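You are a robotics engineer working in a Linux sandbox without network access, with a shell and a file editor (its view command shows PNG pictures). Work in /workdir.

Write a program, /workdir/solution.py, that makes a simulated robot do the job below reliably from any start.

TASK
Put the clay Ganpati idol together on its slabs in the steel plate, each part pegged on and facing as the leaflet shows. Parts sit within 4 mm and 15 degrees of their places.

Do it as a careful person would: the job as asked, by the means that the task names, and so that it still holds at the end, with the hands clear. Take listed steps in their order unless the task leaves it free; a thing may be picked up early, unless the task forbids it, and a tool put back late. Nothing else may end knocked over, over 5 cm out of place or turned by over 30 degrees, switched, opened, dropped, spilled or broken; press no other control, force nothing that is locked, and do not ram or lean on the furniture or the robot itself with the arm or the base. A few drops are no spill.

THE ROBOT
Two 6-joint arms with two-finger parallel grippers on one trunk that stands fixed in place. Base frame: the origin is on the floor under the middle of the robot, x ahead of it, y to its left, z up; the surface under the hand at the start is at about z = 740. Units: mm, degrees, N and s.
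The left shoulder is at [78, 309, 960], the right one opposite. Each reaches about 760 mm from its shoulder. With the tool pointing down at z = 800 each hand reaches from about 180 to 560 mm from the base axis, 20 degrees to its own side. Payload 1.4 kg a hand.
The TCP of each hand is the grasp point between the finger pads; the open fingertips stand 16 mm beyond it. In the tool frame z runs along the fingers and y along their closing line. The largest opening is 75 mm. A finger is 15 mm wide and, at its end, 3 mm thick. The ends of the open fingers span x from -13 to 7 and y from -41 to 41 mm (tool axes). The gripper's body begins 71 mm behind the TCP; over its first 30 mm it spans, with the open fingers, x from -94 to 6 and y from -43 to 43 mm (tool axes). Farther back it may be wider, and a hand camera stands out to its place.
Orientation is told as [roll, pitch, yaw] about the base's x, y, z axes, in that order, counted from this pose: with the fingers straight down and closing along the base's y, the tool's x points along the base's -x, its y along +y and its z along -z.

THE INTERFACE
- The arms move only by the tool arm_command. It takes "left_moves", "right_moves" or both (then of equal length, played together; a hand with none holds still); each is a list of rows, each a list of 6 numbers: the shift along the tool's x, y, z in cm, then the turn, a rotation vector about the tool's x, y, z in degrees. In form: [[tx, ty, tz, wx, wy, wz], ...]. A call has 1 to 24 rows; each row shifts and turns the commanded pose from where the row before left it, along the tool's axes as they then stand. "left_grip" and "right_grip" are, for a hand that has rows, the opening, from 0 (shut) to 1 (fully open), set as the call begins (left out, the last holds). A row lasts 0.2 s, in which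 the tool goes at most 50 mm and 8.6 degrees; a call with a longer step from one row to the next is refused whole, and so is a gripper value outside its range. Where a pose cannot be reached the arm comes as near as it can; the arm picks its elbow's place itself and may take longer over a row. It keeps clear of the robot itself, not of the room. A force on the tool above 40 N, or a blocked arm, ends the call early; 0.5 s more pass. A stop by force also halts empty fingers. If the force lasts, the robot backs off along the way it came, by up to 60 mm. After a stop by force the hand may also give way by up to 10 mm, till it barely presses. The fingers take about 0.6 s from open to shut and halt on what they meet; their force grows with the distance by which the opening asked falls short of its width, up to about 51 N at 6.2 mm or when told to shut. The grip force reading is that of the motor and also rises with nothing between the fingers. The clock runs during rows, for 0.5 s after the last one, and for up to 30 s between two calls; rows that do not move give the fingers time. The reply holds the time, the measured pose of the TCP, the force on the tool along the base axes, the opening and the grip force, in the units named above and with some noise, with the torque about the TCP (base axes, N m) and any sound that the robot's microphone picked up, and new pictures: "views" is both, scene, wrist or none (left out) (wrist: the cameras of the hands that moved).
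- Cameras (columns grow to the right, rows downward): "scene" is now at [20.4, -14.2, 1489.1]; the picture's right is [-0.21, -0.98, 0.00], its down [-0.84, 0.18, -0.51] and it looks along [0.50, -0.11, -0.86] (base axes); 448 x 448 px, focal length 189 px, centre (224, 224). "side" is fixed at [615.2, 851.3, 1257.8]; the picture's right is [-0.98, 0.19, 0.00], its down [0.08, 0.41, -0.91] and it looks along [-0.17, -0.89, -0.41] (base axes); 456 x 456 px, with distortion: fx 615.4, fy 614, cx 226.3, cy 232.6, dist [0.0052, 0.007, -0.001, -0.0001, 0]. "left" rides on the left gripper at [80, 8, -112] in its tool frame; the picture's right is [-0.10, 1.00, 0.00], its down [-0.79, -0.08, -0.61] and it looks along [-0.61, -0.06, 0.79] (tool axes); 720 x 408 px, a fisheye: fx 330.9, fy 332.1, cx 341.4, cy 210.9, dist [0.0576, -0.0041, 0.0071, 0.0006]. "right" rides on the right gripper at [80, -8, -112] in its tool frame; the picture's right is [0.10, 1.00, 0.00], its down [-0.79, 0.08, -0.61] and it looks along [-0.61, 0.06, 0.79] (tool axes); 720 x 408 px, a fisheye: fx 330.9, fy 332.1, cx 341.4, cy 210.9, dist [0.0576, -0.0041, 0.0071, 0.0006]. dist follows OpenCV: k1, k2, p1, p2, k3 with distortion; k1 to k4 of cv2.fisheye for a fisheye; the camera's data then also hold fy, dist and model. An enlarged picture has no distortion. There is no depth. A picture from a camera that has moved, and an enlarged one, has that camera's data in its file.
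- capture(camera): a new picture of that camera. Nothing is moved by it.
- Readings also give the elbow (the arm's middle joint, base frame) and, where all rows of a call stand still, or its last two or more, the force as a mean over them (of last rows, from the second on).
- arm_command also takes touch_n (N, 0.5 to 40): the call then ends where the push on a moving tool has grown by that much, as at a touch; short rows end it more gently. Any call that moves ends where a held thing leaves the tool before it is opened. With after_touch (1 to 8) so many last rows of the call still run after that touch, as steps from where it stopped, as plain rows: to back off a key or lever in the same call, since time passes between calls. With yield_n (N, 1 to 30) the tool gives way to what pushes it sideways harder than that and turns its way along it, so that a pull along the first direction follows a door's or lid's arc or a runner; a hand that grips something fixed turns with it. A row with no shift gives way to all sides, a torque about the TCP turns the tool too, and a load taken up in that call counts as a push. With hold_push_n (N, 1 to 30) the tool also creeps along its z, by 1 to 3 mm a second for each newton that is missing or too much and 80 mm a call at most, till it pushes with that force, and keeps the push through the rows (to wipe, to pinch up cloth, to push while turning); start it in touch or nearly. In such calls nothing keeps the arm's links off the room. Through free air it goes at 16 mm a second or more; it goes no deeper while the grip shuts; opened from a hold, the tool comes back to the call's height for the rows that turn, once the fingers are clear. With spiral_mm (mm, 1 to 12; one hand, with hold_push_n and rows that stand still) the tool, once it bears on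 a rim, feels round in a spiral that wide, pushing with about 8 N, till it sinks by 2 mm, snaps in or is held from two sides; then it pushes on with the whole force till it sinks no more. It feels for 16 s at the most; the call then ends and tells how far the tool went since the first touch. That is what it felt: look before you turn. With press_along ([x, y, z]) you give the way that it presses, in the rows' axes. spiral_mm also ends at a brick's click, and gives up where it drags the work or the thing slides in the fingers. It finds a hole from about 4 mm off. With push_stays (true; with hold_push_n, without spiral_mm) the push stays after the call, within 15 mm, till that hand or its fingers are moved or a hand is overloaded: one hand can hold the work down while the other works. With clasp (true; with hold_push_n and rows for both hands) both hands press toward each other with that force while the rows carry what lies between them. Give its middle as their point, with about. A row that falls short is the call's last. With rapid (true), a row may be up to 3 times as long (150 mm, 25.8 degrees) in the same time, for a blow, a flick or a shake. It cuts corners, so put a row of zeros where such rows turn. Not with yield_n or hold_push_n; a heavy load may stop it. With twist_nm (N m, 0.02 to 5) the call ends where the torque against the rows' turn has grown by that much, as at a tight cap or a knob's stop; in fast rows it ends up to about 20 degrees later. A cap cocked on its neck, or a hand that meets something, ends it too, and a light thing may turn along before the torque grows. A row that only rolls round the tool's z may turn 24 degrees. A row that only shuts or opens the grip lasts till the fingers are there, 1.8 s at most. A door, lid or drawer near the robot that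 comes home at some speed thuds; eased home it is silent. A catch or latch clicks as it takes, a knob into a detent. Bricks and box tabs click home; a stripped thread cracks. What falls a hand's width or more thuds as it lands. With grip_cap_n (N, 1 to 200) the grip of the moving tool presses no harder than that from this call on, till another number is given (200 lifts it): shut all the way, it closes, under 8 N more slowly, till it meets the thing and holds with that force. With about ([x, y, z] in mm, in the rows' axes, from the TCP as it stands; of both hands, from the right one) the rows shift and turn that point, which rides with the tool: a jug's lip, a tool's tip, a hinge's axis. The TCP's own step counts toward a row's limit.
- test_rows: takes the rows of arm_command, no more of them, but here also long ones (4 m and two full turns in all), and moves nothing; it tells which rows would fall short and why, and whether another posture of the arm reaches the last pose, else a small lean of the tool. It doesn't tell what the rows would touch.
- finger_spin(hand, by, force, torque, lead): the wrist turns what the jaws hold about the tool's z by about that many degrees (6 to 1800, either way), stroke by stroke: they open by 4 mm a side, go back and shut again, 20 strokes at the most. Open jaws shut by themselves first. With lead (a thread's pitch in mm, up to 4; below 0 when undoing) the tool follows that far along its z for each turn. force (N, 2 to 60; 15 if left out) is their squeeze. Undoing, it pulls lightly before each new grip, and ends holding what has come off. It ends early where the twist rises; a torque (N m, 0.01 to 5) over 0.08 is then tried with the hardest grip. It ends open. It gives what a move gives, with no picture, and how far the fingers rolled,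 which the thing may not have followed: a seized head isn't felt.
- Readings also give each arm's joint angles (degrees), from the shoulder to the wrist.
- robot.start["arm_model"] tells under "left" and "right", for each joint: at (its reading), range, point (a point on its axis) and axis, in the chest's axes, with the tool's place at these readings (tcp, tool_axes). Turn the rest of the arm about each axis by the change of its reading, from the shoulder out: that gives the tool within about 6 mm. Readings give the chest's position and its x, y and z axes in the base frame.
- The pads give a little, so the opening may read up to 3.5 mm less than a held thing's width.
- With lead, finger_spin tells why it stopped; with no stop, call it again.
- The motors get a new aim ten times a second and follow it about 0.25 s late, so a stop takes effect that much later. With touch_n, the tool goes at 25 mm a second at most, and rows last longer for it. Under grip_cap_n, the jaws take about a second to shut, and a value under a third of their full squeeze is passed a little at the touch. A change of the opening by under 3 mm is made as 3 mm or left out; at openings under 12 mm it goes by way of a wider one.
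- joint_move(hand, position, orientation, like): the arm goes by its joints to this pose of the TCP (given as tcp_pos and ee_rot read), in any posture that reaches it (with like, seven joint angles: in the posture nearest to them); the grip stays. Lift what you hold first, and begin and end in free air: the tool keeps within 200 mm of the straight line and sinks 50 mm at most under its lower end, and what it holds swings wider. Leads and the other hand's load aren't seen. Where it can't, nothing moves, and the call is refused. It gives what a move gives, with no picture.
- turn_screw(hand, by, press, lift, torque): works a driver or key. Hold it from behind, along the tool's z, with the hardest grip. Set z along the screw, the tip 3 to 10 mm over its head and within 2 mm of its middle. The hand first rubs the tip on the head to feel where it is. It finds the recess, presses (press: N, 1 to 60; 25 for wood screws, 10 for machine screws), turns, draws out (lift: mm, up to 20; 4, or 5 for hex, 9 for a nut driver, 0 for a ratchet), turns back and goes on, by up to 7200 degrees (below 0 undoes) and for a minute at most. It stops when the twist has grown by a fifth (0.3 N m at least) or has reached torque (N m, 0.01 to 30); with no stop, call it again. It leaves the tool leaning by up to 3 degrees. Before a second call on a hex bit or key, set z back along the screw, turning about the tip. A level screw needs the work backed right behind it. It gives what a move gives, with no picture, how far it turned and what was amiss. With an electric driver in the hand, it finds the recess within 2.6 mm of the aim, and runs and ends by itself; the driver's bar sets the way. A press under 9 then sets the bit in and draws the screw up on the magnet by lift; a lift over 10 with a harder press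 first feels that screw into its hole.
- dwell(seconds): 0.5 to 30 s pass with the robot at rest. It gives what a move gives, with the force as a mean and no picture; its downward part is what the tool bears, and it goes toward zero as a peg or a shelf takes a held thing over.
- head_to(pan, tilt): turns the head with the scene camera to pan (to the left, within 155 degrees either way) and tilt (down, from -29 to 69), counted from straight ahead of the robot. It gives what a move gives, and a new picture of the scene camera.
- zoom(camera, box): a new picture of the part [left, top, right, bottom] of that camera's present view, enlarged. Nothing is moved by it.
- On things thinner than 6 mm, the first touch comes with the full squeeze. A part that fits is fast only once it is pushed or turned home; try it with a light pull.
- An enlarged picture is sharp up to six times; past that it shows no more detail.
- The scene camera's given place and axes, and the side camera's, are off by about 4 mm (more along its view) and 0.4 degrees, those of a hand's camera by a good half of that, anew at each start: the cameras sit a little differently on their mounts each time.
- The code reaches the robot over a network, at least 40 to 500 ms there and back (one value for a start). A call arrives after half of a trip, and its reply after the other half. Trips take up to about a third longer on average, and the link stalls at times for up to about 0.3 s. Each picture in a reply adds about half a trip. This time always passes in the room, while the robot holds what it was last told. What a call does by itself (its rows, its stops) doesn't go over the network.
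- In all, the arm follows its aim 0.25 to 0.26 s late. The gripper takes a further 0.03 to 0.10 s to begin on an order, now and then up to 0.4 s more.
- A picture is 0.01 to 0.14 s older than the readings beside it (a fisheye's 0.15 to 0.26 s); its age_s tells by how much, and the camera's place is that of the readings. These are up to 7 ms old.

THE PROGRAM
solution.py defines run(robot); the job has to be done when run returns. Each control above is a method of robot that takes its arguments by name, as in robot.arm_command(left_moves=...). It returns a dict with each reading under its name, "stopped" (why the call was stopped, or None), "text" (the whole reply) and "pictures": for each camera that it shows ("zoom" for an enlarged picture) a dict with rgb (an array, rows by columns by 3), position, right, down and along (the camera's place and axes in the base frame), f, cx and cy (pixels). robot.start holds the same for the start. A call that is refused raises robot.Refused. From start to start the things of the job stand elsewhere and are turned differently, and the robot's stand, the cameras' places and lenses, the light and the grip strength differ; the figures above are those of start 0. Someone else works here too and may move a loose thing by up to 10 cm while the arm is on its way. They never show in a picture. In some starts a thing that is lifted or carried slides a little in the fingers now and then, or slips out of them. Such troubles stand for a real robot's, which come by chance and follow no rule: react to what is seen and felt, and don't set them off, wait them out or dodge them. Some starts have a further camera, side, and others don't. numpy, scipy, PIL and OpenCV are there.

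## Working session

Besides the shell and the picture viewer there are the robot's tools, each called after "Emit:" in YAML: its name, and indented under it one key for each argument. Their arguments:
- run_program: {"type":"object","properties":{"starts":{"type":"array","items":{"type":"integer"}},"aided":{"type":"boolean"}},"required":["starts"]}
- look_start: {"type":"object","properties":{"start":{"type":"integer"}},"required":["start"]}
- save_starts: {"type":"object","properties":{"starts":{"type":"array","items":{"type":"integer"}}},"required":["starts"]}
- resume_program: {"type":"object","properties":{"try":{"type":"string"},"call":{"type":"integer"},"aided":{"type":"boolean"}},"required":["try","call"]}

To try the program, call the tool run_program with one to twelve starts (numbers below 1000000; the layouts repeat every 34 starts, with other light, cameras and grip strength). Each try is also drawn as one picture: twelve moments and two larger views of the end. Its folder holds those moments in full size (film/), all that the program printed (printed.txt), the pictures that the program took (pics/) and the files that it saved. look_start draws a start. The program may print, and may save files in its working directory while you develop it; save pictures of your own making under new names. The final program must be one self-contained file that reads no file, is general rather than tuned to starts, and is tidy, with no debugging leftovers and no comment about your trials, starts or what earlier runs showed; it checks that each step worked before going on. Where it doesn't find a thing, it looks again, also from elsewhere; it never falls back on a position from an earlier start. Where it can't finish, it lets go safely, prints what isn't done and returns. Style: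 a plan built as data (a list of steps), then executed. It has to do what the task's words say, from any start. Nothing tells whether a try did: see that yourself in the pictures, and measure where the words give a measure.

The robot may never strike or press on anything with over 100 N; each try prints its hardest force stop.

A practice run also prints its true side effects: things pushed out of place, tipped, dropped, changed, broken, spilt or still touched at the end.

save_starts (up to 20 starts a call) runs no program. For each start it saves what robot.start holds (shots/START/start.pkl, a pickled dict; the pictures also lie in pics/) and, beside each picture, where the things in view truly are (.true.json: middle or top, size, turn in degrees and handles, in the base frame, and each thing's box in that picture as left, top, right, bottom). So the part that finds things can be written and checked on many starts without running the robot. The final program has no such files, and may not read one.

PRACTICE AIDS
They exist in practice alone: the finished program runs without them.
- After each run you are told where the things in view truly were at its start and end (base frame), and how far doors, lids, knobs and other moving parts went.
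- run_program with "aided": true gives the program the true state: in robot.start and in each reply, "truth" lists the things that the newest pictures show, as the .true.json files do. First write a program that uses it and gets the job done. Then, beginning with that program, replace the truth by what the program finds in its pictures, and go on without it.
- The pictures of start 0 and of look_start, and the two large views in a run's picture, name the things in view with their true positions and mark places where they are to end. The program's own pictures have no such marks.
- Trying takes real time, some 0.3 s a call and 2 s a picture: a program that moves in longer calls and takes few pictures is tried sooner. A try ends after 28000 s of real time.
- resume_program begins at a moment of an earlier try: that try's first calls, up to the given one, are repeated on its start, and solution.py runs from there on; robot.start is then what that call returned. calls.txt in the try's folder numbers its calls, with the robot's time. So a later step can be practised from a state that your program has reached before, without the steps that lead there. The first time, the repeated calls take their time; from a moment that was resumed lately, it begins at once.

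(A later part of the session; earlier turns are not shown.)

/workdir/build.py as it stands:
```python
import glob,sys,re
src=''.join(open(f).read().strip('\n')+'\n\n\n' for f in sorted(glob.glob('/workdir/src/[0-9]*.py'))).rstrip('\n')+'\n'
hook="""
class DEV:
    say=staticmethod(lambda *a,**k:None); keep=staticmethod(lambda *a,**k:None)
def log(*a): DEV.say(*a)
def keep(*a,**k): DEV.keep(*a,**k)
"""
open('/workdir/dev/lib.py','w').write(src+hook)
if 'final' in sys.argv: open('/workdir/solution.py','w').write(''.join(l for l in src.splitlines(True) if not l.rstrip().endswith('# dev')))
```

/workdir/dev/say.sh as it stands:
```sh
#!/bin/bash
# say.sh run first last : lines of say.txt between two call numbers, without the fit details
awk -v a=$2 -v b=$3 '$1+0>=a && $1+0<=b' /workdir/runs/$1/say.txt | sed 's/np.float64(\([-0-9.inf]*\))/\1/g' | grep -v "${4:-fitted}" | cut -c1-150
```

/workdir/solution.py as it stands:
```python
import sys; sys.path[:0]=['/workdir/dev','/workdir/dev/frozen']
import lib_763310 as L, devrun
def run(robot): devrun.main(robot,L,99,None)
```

```bash
cd /workdir && dev/say.sh 017_start5 1361 1790; echo; dev/say.sh 017_start6 440 500; echo; dev/say.sh 017_start6 1500 1960 'fitted\|seen'
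```

```text
1361 t1846 shares 0.92 0.77 [1.5 3.9]
1361 t1846 STATE left ear cpu 146
1373 t1860 seen ear False 0.82 [-0.5  1.  -4.8]
1373 t1860 direct []
1373 t1860 detours left 4 [(42.2, 'rest'), (15.9, 'pass')]
1373 t1860 detours right 3 [(40.2, 'rest'), (15.7, 'pass')]
1373 t1860 PICK ear right 43 48
1383 t1884 sighted 0.97 [0.3 3.5 3.1] [ 1.4 -0.1  0.5]
1388 t1890 sighted 0.83 [ 0.1 -0.1  1.1] [0.6 0.2 0.5]
1393 t1896 sighted 0.85 [ 0.1 -0.1 -0.2] [0.2 0.2 0.2]
1401 t1908 gripped 42.5 40.7 15.7 [-0.5 -1.3 -0.6]
1408 t1918 load 7 0.61 [-2.7 -0.1 -0. ] [ 0.9 -4.6  3.5] 40.7
1408 t1918 onward [(33.1, 'rest'), (17.3, 'pass')]
1416 t1927 load 1 0.98 [1.2 0.4 1. ] [ 2.6  0.9 -6.3] 40.7
1423 t1936 sighted 0.41 [-2.2 -1.4 -1.3] [-0.5 -0.1  0. ]
1423 t1936 TROUBLE left ear it is not where it was seen
1425 t1938 STATE left ear cpu 157
1425 t1938 onward [(33.2, 'rest'), (8.7, 'pass')]
1431 t1946 load 1 0.99 [-0.7 -0.1 -0.1] [ 0.3 -0.3 -0.3] 40.7
1438 t1954 sighted 0.24 [15.1 -7.7  7.5] [0.1 0.3 0.3]
1438 t1954 TROUBLE left ear it is not where it was seen
1440 t1957 STATE left ear cpu 158
1440 t1957 onward [(33.3, 'rest'), (8.3, 'pass')]
1447 t1966 load 7 0.64 [ 0.8 -0.   0.3] [ 0.2 -0.3  0.1] 40.7
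1453 t1973 sighted 0.6 [-3.6 -2.  -3.6] [0.  0.  0.1]
1459 t1984 sighted 0.9 [ 1.6 -0.7 -0.8] [-0.2 -0.4 -0.2]
1464 t1990 sighted 0.89 [-0.1 -1.   0.5] [-0.2 -0.  -0.1]
1470 t2000 gripped 5.0 4.9 22.1 [-1.  -1.1 -0.8]
1479 t2012 load 1 0.99 [ 0.3 -0.8 -0.6] [ 0.9 -1.1 -0.7] 4.9
1479 t2012 STATE left ear cpu 160
1479 t2012 onward [(1.4, 'seat')]
1492 t2032 load 7 0.65 [-2.2  1.7  1.4] [ 4.3 -7.1  4.2] 4.6
1492 t2032 TROUBLE left ear it has slid in the fingers
1494 t2035 STATE left ear cpu 161
1494 t2035 onward [(2.6, 'seat')]
1499 t2038 load 1 0.93 [ 2.4 -0.2 -1. ] [-0.2  4.7 -0.8] 4.6
1507 t2047 shares 0.92 0.77 [37.   7.7  8.5]
1518 t2064 shares 0.89 0.62 [13.4  1.   0.6]
1528 t2082 lowered 0.87
1531 t2083 shares 0.89 0.6 [0.4 0.5 0.6]
1541 t2096 shares 0.92 0.54 [1.7 2.8]
1541 t2096 STATE crown cpu 164
1559 t2121 seen crown False 0.86 [-1.9  0.3 -0.4]
1559 t2121 seen modak False 0.06 [-1.2 -2.8  0.1]
1559 t2121 direct [(4.9, 'right')]
1559 t2121 PICK crown right 43 11
1567 t2133 sighted 0.82 [ 0.2 -0.1  0.3] [ 0.1 -0.   0. ]
1573 t2140 sighted 0.89 [ 0.2  0.6 -0. ] [0.1 0.  0. ]
1581 t2153 gripped 43.4 42.2 16.6 [-0.2  0.2  1.7]
1587 t2160 load 7 0.77 [-0.4  0.1 -0.1] [-0.6 -1.7  0.3] 42.2
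1587 t2160 onward [(0.3, 'seat')]
1593 t2167 load 7 0.55 [ 0.7  0.3 -0.9] [ 0.   0.7 -0. ] 42.2
1602 t2178 shares 0.7 0.49 [31.2  2.1  2. ]
1611 t2189 shares 0.61 0.51 [17.   1.1  0.4]
1624 t2210 lowered -0.13
1628 t2212 shares 0.57 0.45 [-0.1  0.5  0.5]
1637 t2224 shares 0.49 0.33 [1.7 0.2]
1665 t2265 reviewed 0.58 [2.  0.2]
1665 t2265 STATE modak cpu 177
1676 t2280 seen modak True 1.0 [-0.2  0.1  0.3]
1676 t2280 direct [(4.4, 'right')]
1676 t2280 PICK modak right 19 24
1683 t2292 sighted 1.0 [0.5 0.2 0.8] [-0.3  0.3  0. ]
1688 t2298 sighted 1.0 [-0.2 -0.1 -0.4] [-0.2  0.2  0. ]
1699 t2313 gripped 19.1 17.9 15.9 [ 2.1 -2.4  0.5]
1705 t2322 load 1 1.0 [-0.6  0.  -0.1] [-0.6 -1.9  0.3] 17.9
1705 t2322 onward [(1.3, 'seat')]
1711 t2330 load 1 0.95 [0.2 0.  0.4] [ 0.4  0.4 -0.2] 17.9
1722 t2342 shares 0.98 0.8 [35.1  0.5  0.5]
1730 t2351 shares 0.94 0.65 [17.   0.4  0.5]
1743 t2373 lowered -0.04
1746 t2374 shares 0.93 0.37 [1.2 0.9 0.6]
1756 t2388 shares 0.76 0.66 [1.5 1.1]
1756 t2388 STATE halo cpu 184
1766 t2402 seen halo True 0.82 [-0.1 -1.4  0.1]
1766 t2402 direct [(13.4, 'right')]
1766 t2402 detours left 0 []
1766 t2402 detours right 71 [(42.0, 'rest'), (13.4, 'rest'), (11.4, 'rest')]
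1766 t2402 PICK halo right 10 36
1773 t2425 TROUBLE halo the right arm finds no way
1775 t2431 STATE halo cpu 198
1786 t2443 seen halo True 0.83 [0.8 1.1 0.2]
1786 t2443 direct [(13.2, 'right')]
1786 t2443 detours left 0 []
1786 t2443 detours right 71 [(43.8, 'rest'), (15.4, 'rest'), (13.2, 'rest')]
1786 t2443 PICK halo right 10 24
1787 t2453 TROUBLE halo the right arm finds no way
1789 t2458 STATE halo cpu 206

440 t663 shares 0.7 0.58 [0.9 1.1]
440 t663 STATE right leg cpu 51
451 t678 seen right_leg False 0.98 [ 0.2 -2.3 -7.1]
451 t678 direct [(6.3, 'right')]
451 t678 PICK right_leg right 63 15
461 t700 sighted 0.96 [-2.6  1.7  4.8] [0.4 0.8 0.6]
467 t702 TROUBLE right leg the right arm finds no way
469 t706 STATE right leg cpu 58
486 t732 seen right_leg True 0.94 [ 2.1 -2.1 -5.6]
486 t732 direct [(12.9, 'right')]
486 t732 detours left 17 [(39.2, 'rest'), (12.6, 'rest'), (11.4, 'rest'), (21.5, 'pass')]
486 t732 detours right 25 [(41.4, 'rest'), (16.0, 'rest'), (13.6, 'rest'), (24.7, 'pass')]
486 t732 PICK right_leg left 63 16
493 t750 sighted 1.0 [-0.6  0.6 -0.1] [ 0.4  0.  -0.2]
498 t757 sighted 0.99 [0.7 0.4 0.5] [ 0.1 -0.1 -0. ]

1500 t2309 shares 0.77 0.66 [2.2 2.6]
1500 t2309 STATE right ear cpu 169
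1515 t2330 direct [(6.2, 'right')]
1515 t2330 PICK ear right 5 1
1520 t2346 sighted 0.85 [-0.7  0.8 -1.5] [-0.4  0.  -0.1]
1526 t2354 sighted 0.85 [0.6 0.5 0.1] [-0.  -0.1 -0.1]
1532 t2365 gripped 5.0 5.8 18.2 [ 0.8  0.1 -0.1]
1539 t2375 load 7 0.72 [-1.7 -0.6  0.6] [ 0.7 -8.2 -1.3] 5.8
1539 t2375 onward [(1.2, 'seat')]
1551 t2394 load 7 0.08 [-6.1 -0.4 -2.5] [  1.1 -15.8   0. ] 5.8
1563 t2409 shares 0.45 0.7 [40.3  1.9 11. ]
1570 t2419 shares 0.53 0.6 [17.8  2.1  4.7]
1581 t2441 TROUBLE right ear the right arm was stopped: out of reach
1583 t2443 STATE right ear cpu 179
1583 t2443 onward [(38.1, 'rest'), (12.6, 'rest'), (10.0, 'rest'), (16.7, 'pass')]
1593 t2460 load 7 0.58 [-0.8  0.6  0.4] [-1.5 -7.4  0.8] 5.8
1599 t2472 put down 5.92
1606 t2485 STATE right ear cpu 182
1622 t2509 direct [(1.7, 'right')]
1622 t2509 PICK ear right 5 12
1634 t2534 sighted 0.96 [-2.6  1.9  4.4] [-1.  -1.7  0.2]
1639 t2543 sighted 0.97 [ 1.1 -0.7 -1. ] [ 0.6  0.  -0.1]
1645 t2551 sighted 0.98 [-0.2  0.3  0.3] [0.2 0.2 0.1]
1651 t2562 gripped 5.0 5.8 18.5 [ 1.7 -0.   0.2]
1658 t2572 load 7 0.8 [ 1.9 -0.2 -0.1] [-1.4 -0.7 -0.9] 5.8
1658 t2572 onward [(0.3, 'seat')]
1665 t2581 load 7 0.71 [-0.  -0.1 -0.4] [-0.3 -0.4 -0.6] 5.8
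1674 t2593 shares 0.36 0.71 [35.7  0.9  1.8]
1683 t2606 shares 0.24 0.73 [17.6  1.6  0.3]
1689 t2618 TROUBLE right ear it does not lie in the fingers as it did
1691 t2620 STATE right ear cpu 192
1691 t2620 onward [(0.3, 'seat')]
1699 t2630 load 7 0.71 [-0.1  0.4 -0.1] [-0.4 -1.4  1.2] 5.8
1710 t2646 shares 0.47 0.78 [39.3  0.8  1.5]
1718 t2657 shares 0.21 0.73 [17.9  0.5  0.8]
1723 t2667 TROUBLE right ear it does not lie in the fingers as it did
1725 t2669 STATE right ear cpu 195
1725 t2669 onward [(0.3, 'seat')]
1735 t2682 load 7 0.74 [-0.1  0.4 -0.1] [-0.8 -0.   1.5] 5.8
1749 t2698 shares 0.57 0.77 [35.6  2.8  1. ]
1757 t2710 shares 0.2 0.72 [18.7  1.4  0.5]
1763 t2721 TROUBLE right ear it does not lie in the fingers as it did
1765 t2723 STATE right ear cpu 197
1765 t2723 onward [(0.3, 'seat')]
1776 t2736 load 7 0.7 [-0.2  0.5 -0.2] [-0.  -0.4  1.2] 5.8
1785 t2748 shares 0.38 0.68 [38.   1.5  0.7]
1793 t2759 shares 0.1 0.69 [20.4  0.8  0.5]
1799 t2771 TROUBLE right ear it does not lie in the fingers as it did
1801 t2773 STATE right ear cpu 199
1801 t2773 onward [(0.3, 'seat')]
1809 t2783 load 7 0.71 [-0.1  0.4 -0.1] [-0.5 -0.1  1.5] 5.8
1819 t2796 shares 0.31 0.74 [37.7  0.9  0.8]
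1826 t2805 shares 0.22 0.7 [17.2  2.   1.2]
1832 t2816 TROUBLE right ear it does not lie in the fingers as it did
1834 t2818 STATE right ear cpu 202
1834 t2818 onward [(0.3, 'seat')]
1844 t2830 load 7 0.65 [0.5 0.2 0.2] [-0.7 -0.1  0.9] 5.8
1854 t2843 shares 0.4 0.8 [40.2  0.9  0.9]
1862 t2854 shares 0.24 0.71 [18.9  1.3  0.6]
1867 t2864 TROUBLE right ear it does not lie in the fingers as it did
1869 t2866 STATE right ear cpu 204
1869 t2866 onward [(0.3, 'seat')]
1878 t2877 load 7 0.69 [-0.7  0.5 -0.3] [-0.  -1.1  1.6] 5.8
1887 t2889 shares 0.55 0.82 [36.1  1.7  1.2]
1894 t2899 shares 0.42 0.83 [18.6  0.5  1. ]
1903 t2916 lowered -0.38
1906 t2917 shares 0.24 0.69 [0.6 1.1 0.8]
1916 t2932 shares 0.65 0.68 [3.  4.4]
1948 t2983 reviewed 0.85 [3.4 6.5]
1948 t2983 TROUBLE right ear it does not sit as it should
1950 t2989 STATE right ear cpu 211
1960 t3004 direct [(3.9, 'left'), (1.7, 'right')]
1960 t3004 PICK ear right 5 12
```

View /workdir/runs/017_start9/film.png

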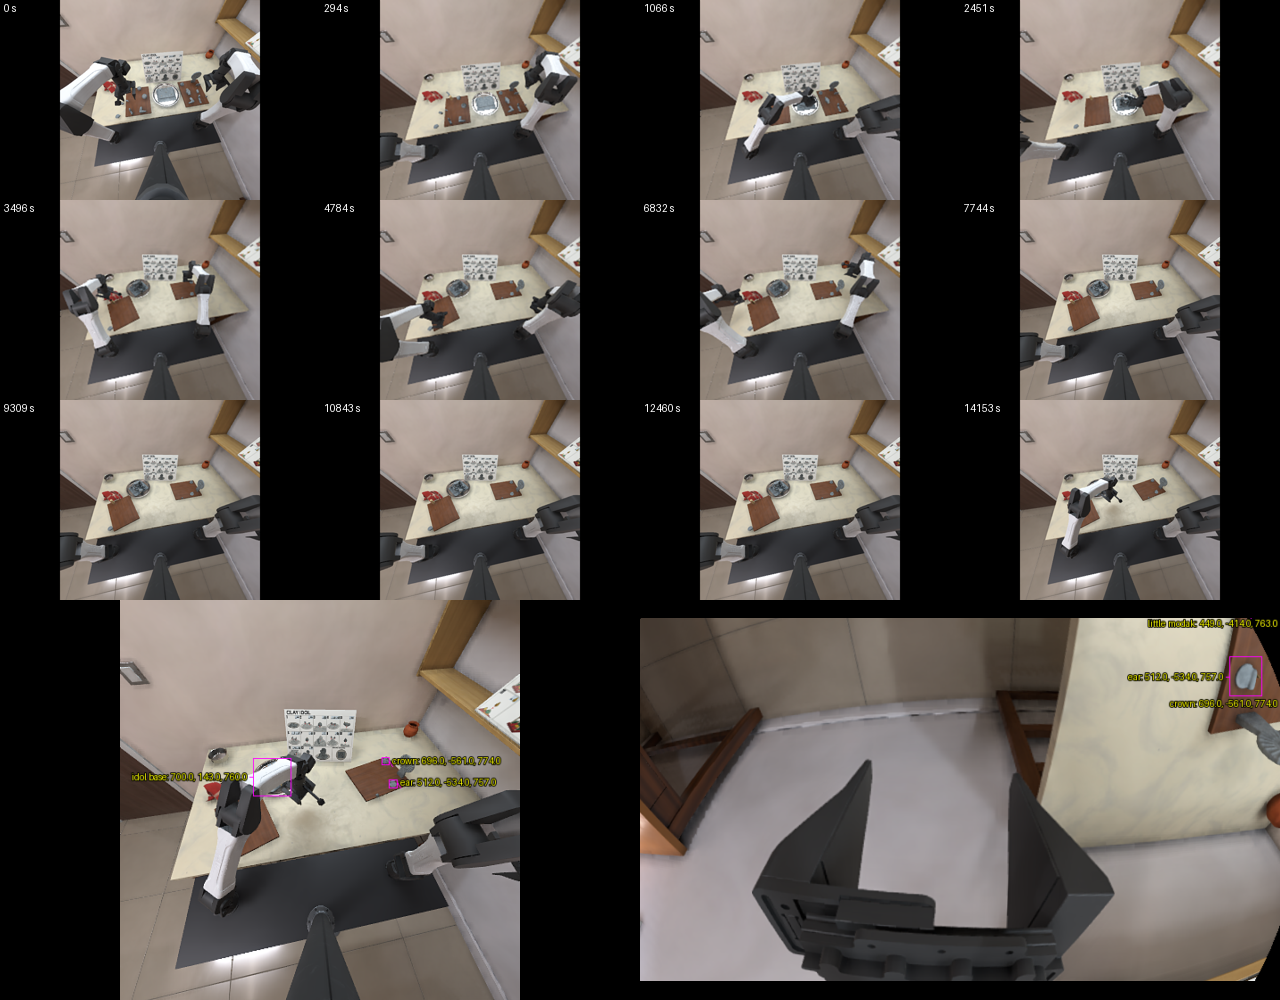

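View /workdir/runs/017_start0/film.png

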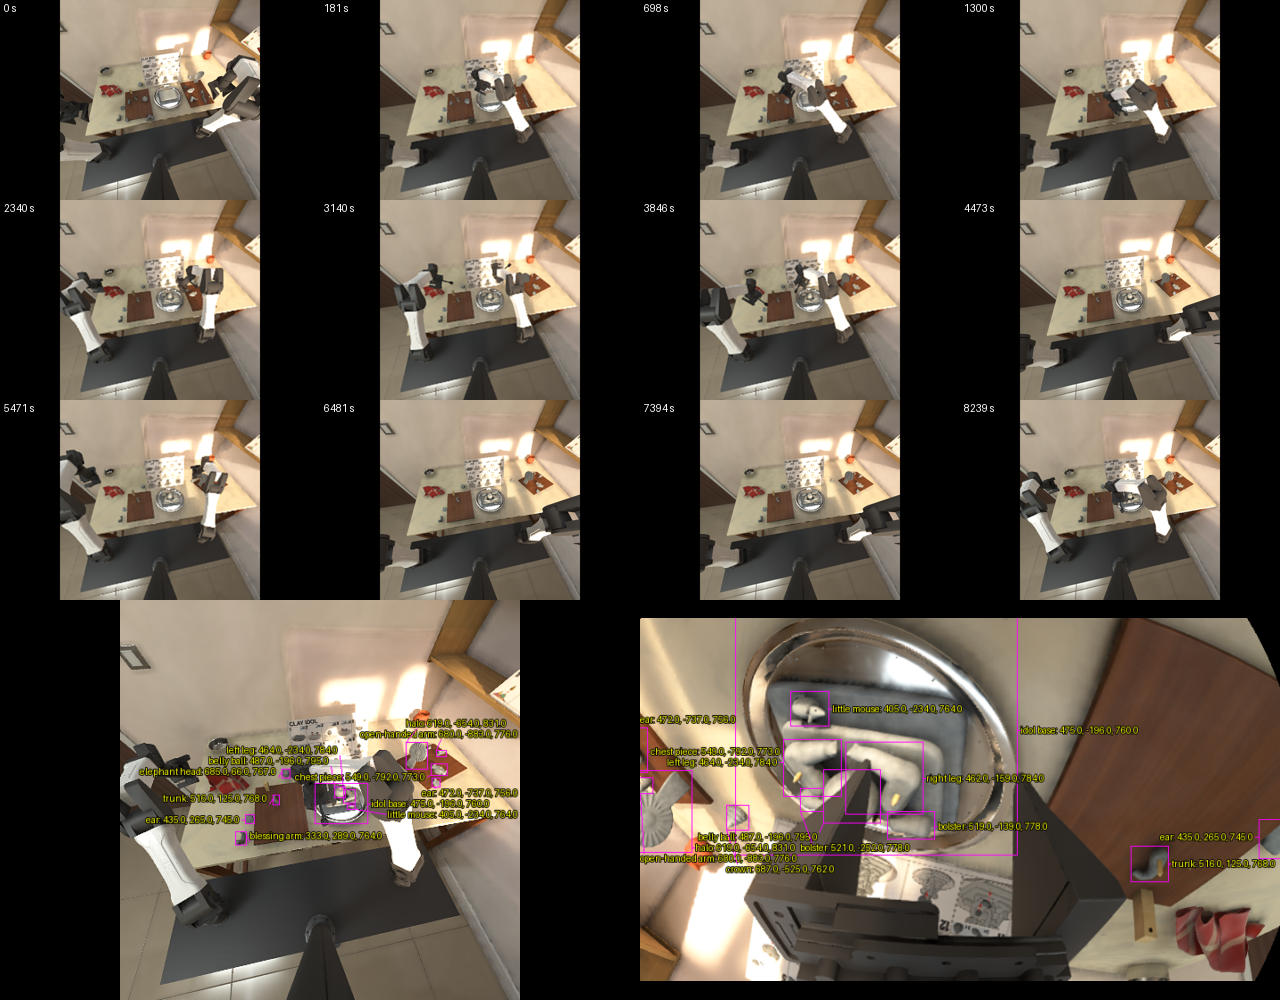

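```bash
cd /workdir && wc -l src/*.py && cat dev/devrun.py && cat mk.py
```

```text
   104 src/10_geometry.py
   111 src/20_kinematics.py
    84 src/30_camera.py
   172 src/40_solids.py
   127 src/42_shapes.py
    67 src/43_parts.py
    69 src/44_outlines.py
   179 src/46_fit.py
   146 src/48_survey.py
   125 src/49_recognise.py
    86 src/50_pegs.py
   215 src/52_room.py
   151 src/54_grasps.py
   207 src/60_arm.py
   160 src/62_routes.py
   115 src/70_moving.py
   212 src/72_looking.py
   136 src/74_handling.py
    91 src/75_seating.py
   110 src/76_job.py
   252 src/99_weights.py
  2919 total
"""Development wrapper: logs calls, keeps pictures of the fits, saves and restores the job's state."""
import sys,os,pickle,time,traceback; sys.path.insert(0,'/workdir/dev')
import numpy as np, cv2
np.set_printoptions(precision=1,suppress=True,linewidth=220)
def kname(L,solid):
    for n in 'SLABS BOLSTER BELLY RIGHT_LEG LEFT_LEG CHEST BLESSING_ARM OPEN_ARM HEAD TRUNK EAR CROWN MOUSE MODAK HALO FINGER WRIST'.split():
        if getattr(L,n).__dict__.get('solid') is solid: return n
def pv(L,v): return dict(jpg=cv2.imencode('.jpg',v.rgb,[cv2.IMWRITE_JPEG_QUALITY,96,cv2.IMWRITE_JPEG_SAMPLING_FACTOR,cv2.IMWRITE_JPEG_SAMPLING_FACTOR_444])[1],T=v.T,f=v.f,c=v.c,hand=v.hand,hidden=[(kname(L,b.solid),b.T) for b in v.hidden_by])
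def pp(L,p): return p and (kname(L,p.solid),p.T,p.share,p.sure)
def up(L,t):
    if t is None: return None
    p=L.Piece(getattr(L,t[0]),t[1],t[2]); p.sure=t[3]; return p
def dump(L,job):
    r=job.room
    return dict(boards=[(b.T,b.half) for b in r.boards],furniture=[(b.T,b.half) for b in r.furniture],loose=[pp(L,p) for p in r.loose],seated={n:pp(L,p) for n,p in r.seated.items()},
        arms=[dict(errors=a.model.errors,mount=a.model.nominal_mount,lens=a.lens,aim=a.aim,known=a.aim_known,load=pp(L,a.load),barred=a.barred,motors=a.motors,gap=a.gap) if 0 else
              dict(errors=a.model.errors,mount=a.model.nominal_mount,lens=(a.lens.f,a.lens.c,a.lens.fisheye),aim=a.aim,known=a.aim_known,load=pp(L,a.load),barred=a.barred,motors=a.motors,gap=a.gap) for a in job.rig.arms],
        scene_error=job.scout.scene_error,inspected=list(job.scout.inspected))
def restore(L,job,d):
    r=L.Room(np.eye(4),[L.Box(*b) for b in d['boards']],[L.Box(*b) for b in d['furniture']]); r.loose=[up(L,t) for t in d['loose']]; r.seated={n:up(L,t) for n,t in d['seated'].items()}; job.rig.room=r
    for a,s in zip(job.rig.arms,d['arms']):
        a.model.nominal_mount=s['mount']; a.model.set(s['errors']); a.lens=L.View(np.zeros((408,720,3),np.uint8),np.eye(4),*s['lens']); a.aim,a.aim_known,a.load,a.barred,a.motors,a.gap=s['aim'],s['known'],up(L,s['load']),s['barred'],s['motors'],s['gap']
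    job.scout.scene_error,job.scout.inspected=d['scene_error'],d['inspected']
class Rec:
    def __init__(s,robot,L):
        s.r=robot; s.L=L; s.start=robot.start; s.Refused=robot.Refused; s.n=0; s.last=robot.start; s.f=open('log.pkl','ab'); s.rec('start',{},robot.start); L.DEV.say=s.say; L.DEV.keep=s.keep
    def put(s,e): pickle.dump(e,s.f); s.f.flush()
    def rec(s,name,args,r):
        e={k:v for k,v in r.items() if k!='pictures' and (k!='text' or r.get('stopped') or name=='test_rows' or 'sound' in v or 'reach' in v)}; e.update(_name=name,_args=args,_n=s.n,pictures={k:{**p,'rgb':None} for k,p in r.get('pictures',{}).items()}); s.put(e)
    def say(s,*a):
        with open('say.txt','a') as f: print(s.n,'t%.0f'%s.last.get('t',0),*(round(float(x),2) if isinstance(x,float) else x for x in a),file=f)
    def keep(s,what,*a):
        L=s.L; e=dict(_name=what,_n=s.n,t=s.last.get('t'))
        if what=='creep': e.update(v=a)
        elif what=='state': e.update(state=dump(L,a[0]),step=a[1].name); s.say('STATE',a[1].name,'cpu %.0f'%time.process_time())
        elif what=='plan': e.update(view=pv(L,a[0]),loose=[pp(L,p) for p in a[1].loose])
        elif what=='confirm': e.update(shots=[dict(view=pv(L,v),things={'p':pp(L,a[0])[:2]},blockers=[(kname(L,b.solid),b.T) for b in a[2]],matches={}) for v in L.close_ups(a[0],a[1])],share=a[0].share)
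        else: e.update(shots=[dict(view=pv(L,sh.view),T0=sh.picture.T,things={(n if isinstance(n,str) else 'p'):(kname(L,so),L.end_of(ch)) for n,(so,ch) in sh.things.items()},
             blockers=[(kname(L,b.solid),b.T) for b in sh.blockers if b not in sh.picture.hidden_by],matches={(n if isinstance(n,str) else 'p'):m for n,m in sh.matches.items()}) for sh in a[0]])
        s.put(e)
    def __getattr__(s,name):
        def f(**a):
            try: r=getattr(s.r,name)(**a)
            except s.Refused as e: s.say('REFUSED',name,str(e)[:200]); raise
            s.n+=1
            if 't' in r and 'left_tcp_pos' in r: s.last=r
            if r.get('stopped'): s.say('STOPPED',r['stopped'][:160])
            s.rec(name,a,r); return r
        return f
def main(robot,L,steps=99,state=None):
    r=Rec(robot,L)
    try:
        if state:
            folder,n=state; E=[]
            with open(folder+'/log.pkl','rb') as f:
                while not (E and E[-1]['_name']=='state' and E[-1]['_n']>=n): E.append(pickle.load(f))
            r.start={**robot.start,'pictures':pickle.load(open('/workdir/shots/0/start.pkl','rb'))['pictures']}
            L.Job.prepare=lambda job:restore(L,job,E[-1]['state'])
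        del L.PLAN[99:]
        go=L.Job.carry_out; done=[]
        def limited(job,step):
            if step.name in job.room.seated: return
            if len(done)>=steps or os.path.exists('/workdir/STOP'): raise SystemExit
            done.append(step); go(job,step)
        L.Job.carry_out=limited
        L.run(r)
    except SystemExit: pass
    except Exception: r.say(traceback.format_exc()); print(traceback.format_exc()[-600:])
    r.say('END cpu %.0f'%time.process_time())
"""python mk.py [steps] [folder call]: builds a development solution.py with a frozen copy of the library."""
import sys,os,shutil,time
os.system('python /workdir/build.py'); name='lib_%d'%(time.time()%1e6); os.makedirs('/workdir/dev/frozen',exist_ok=True); shutil.copy('/workdir/dev/lib.py',f'/workdir/dev/frozen/{name}.py')
steps=int(sys.argv[1]) if len(sys.argv)>1 else 99; state=('/workdir/'+sys.argv[2],int(sys.argv[3])) if len(sys.argv)>3 else None
open('/workdir/solution.py','w').write(f"import sys; sys.path[:0]=['/workdir/dev','/workdir/dev/frozen']\nimport {name} as L, devrun\ndef run(robot): devrun.main(robot,L,{steps},{state})\n")
```

```bash
cd /workdir && cat src/76_job.py src/75_seating.py
```

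```text
# ======================================================================== the job

class Job:
    """Works through the plan."""

    def __init__(self, robot):
        self.rig = Rig(robot)
        self.scout = Scout(self.rig)
        self.handler = Handler(self.rig, self.scout)
        self.planner = None

    @property
    def room(self):
        return self.rig.room

    @property
    def holder(self):
        return next((arm for arm in self.rig.arms if arm.load), None)

    def prepare(self):
        self.scout.survey()
        self.scout.calibrate()

    def carry_out(self, step):
        """Brings a part of the step's kind to its seat, and begins anew from what is seen when a move fails."""
        picks = seatings = 0
        for _ in range(20):
            keep('state', self, step)  # dev
            try:
                if not self.holder:
                    picks += 1
                    self.fetch(step, 2.0 * picks)
                self.move_on(step)
                if step.name in self.room.seated:
                    seatings += 1
                    return self.check(step, *((2.6, 8) if seatings < 3 else (4, 15)))
            except Trouble as trouble:
                print(f'{step.name}: {trouble}')
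                log('TROUBLE', step.name, trouble)  # dev
                self.recover()
            if step.name in self.room.seated:
                return None
        raise Trouble(f'the {step.name} could not be seated')

    def fetch(self, step, detour):
        """Takes the step's part, or else a part that keeps the hands from it."""
        piece, views = self.scout.find(step.kind, self.room.seat(step)[:3, 3])
        planner = Planner(self.rig.arms, self.room, step, piece, detour)
        choice = planner.first_grasp()
        if not choice and (hindrance := planner.hindrance()):
            piece, views = self.scout.find(hindrance[0].kind, hindrance[0].centre)
            its_step = next(other for other in PLAN if other.kind is piece.kind)
            planner = Planner(self.rig.arms, self.room, its_step, piece, detour, hindrance[1])
            choice = planner.first_grasp()
        if not choice:
            raise Trouble('there is no way to take it')
        arm, grasp, width = choice
        log('PICK', piece.kind.shape.__name__, arm.hand, round(width), round(angle((piece.T @ inv(grasp))[:3, 2], -Z)))  # dev
        self.planner = planner
        self.handler.pick(arm, piece, grasp, width, views)

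    def move_on(self, step):
        arm = self.holder
        route = self.planner.onward(arm) or Route(0, 0, 'rest', self.planner.lying @ inv(arm.load.T))
        if route.action == 'seat':
            Seating(self.handler, step, arm, route.tool).carry_out()
        elif route.action == 'rest':
            self.handler.put_down(arm, route.tool)
        else:
            self.handler.hand_over(arm, route.tool, route.onward, route.width)

    def check(self, step, mm, degrees):
        """Counts a part as loose again unless it sits within bounds, at the first look or at a closer one."""
        def sits():
            return piece.share > 0.5 and np.less(self.room.astray(step), (mm, degrees)).all()

        piece = self.room.seated[step.name]
        if not sits():
            piece.share = self.scout.review([step.name])[step.name][0]
            log('reviewed', piece.share, np.array(self.room.astray(step)))  # dev
        if not sits():
            self.room.loose.append(self.room.seated.pop(step.name))
            raise Trouble('it does not sit as it should')

    def recover(self):
        for arm in self.rig.arms:
            arm.recover_aim()
            arm.wait(1)
            if arm.load and arm.gap < 1.5:
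                self.room.loose.append(Piece(arm.load.kind, set_down(arm.load.kind, arm.held.T, self.room.levels)))
                arm.load = None

    def finish(self):
        """Puts down what is held, checks the idol, takes the hands away and tells what is not done."""
        shares = self.scout.review(self.room.seated)
        log('FINAL', *(f'\n  {step.name} {shares[step.name][0]:.2f} {shares[step.name][1]:.0f} {np.array(self.room.astray(step))}'  # dev
                       for step in PLAN if step.name in self.room.seated))  # dev
        for arm in self.rig.arms:
            self.rig.step_aside(arm)


def run(robot):
    job = Job(robot)
    try:
        job.prepare()
        for step in PLAN:
            job.carry_out(step)
        job.finish()
    except Trouble as trouble:
        print(trouble)
# ======================================================================== putting a part on its peg

SEARCH = [(0, 0), (0, 0), (1.7, 0), (-1.7, 0), (0, 1.7), (0, -1.7)]


class Seating:
    """Puts the part that an arm holds on the peg of a step, while the other arm's camera watches."""

    def __init__(self, handler, step, arm, tool):
        self.handler, self.rig, self.room, self.step, self.arm = handler, handler.rig, handler.room, step, arm
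        seats = alike_poses(step.kind, self.room.seat(step))
        self.turn = inv(seats[0]) @ min(seats, key=lambda seat: norm((seat - tool @ arm.load.T)[:3, 0]))

    @property
    def seat(self):
        return self.room.seat(self.step) @ self.turn

    @property
    def foot(self):
        return apply(self.seat, self.step.kind.hole)

    @property
    def out(self):
        return -self.seat[:3, :3] @ self.step.kind.way_in

    def tool(self, height=0.0):
        """The tool's pose with the part at a height over its seat."""
        return shifted(self.seat @ inv(self.arm.load.T), height * self.out)

    def misfit(self):
        """How far the held part's hole lies over its peg's foot and beside the peg, and by how much the part is turned."""
        T = self.arm.held.T
        off = apply(T, self.step.kind.hole) - self.foot
        return off @ self.out, norm(np.cross(off, self.out)), norm(rotvec((T @ inv(self.seat))[:3, :3]))

    def carry_out(self):
        arm, handler, name, clear = self.arm, self.handler, self.step.name, self.step.length + 25
        self.rig.approach(arm, self.tool(), clear * self.out)
        if handler.see_load(arm) > 3.5:
            raise Trouble('it has slid in the fingers')
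        self.post_watcher()
        self.observe(8)
        arm.steer(self.tool(clear))
        try:
            if not any(self.lower(frame(self.out, X) @ [*offset, 0]) for offset in SEARCH):
                raise Trouble('it does not go onto its peg')
        except Trouble:
            if arm.gap > 1.5:
                handler.withdraw(arm, self.out, clear - self.misfit()[0])
            raise
        self.room.seated[name] = piece = handler.let_go(arm)
        piece.sure = True
        piece.share = self.observe(3)
        self.room.level()

    def post_watcher(self):
        """Brings the other camera to where it sees the peg from the side, and across the first one's line of sight."""
        arm, out = self.arm, self.out
        own_way = unit((self.tool() @ arm.model.mount)[:3, 3] - self.foot)
        ring = 7 * bearing(np.arange(0, 360, 120), 0) @ frame(out, X).T
        points = np.concatenate([self.foot + height * out + ring for height in (5, self.step.length + 5)])
        holder = [*arm.obstacles(self.tool())[:4], *arm.obstacles(backed(self.tool(), STAND_OFF))[:4]]
        self.rig.visit(arm.other, self.rig.vantages(
            arm.other, points, (190, 380), (6, 60), lambda ways, _: 4 * (ways @ own_way) ** 2 + 5 * (ways @ out) ** 2,
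            keep_off=holder, floor=TABLE + 45))

    def observe(self, reach):
        """Fits the idol and the part to a picture from each hand; gives the part's share."""
        arm, name = self.arm, self.step.name
        arm.settle()
        part = arm.held if arm.load else self.room.seated[name]
        centre = (self.foot + part.centre) / 2
        radius = max(norm(part.centre - centre) + part.radius + 8, 72)
        views = [hand.look(centre, radius, 2.6 if radius < 90 else 2) for hand in (arm, arm.other)]
        shares = self.handler.scout.fit_idol(views, self.foot, reach, [name], arm if arm.load else None)
        log('shares', shares['load' if arm.load else name][0], shares[self.step.on][0],  # dev
            np.array(self.misfit() if arm.load else self.room.astray(self.step)))  # dev
        return shares['load' if arm.load else name][0]

    def lower(self, offset):
        """One try to slide the part onto its peg; tells whether it went home."""
        arm, length = self.arm, self.step.length
        above = self.misfit()[0] > length + 7
        arm.creep(self.tool(length + 7), -self.out if above else self.out, 6 if above else 3, 1.5, give=8)
        if self.observe(3) < 0.4:
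            raise Trouble('it does not lie in the fingers as it did')
        left = arm.creep(shifted(self.tool(-1), offset), -self.out, 2.2, 0.7, length + 2.5)
        log('lowered', left - 1)  # dev
        self.observe(3)
        height, beside, _ = self.misfit()
        return height < 3 and beside < 2.5
```

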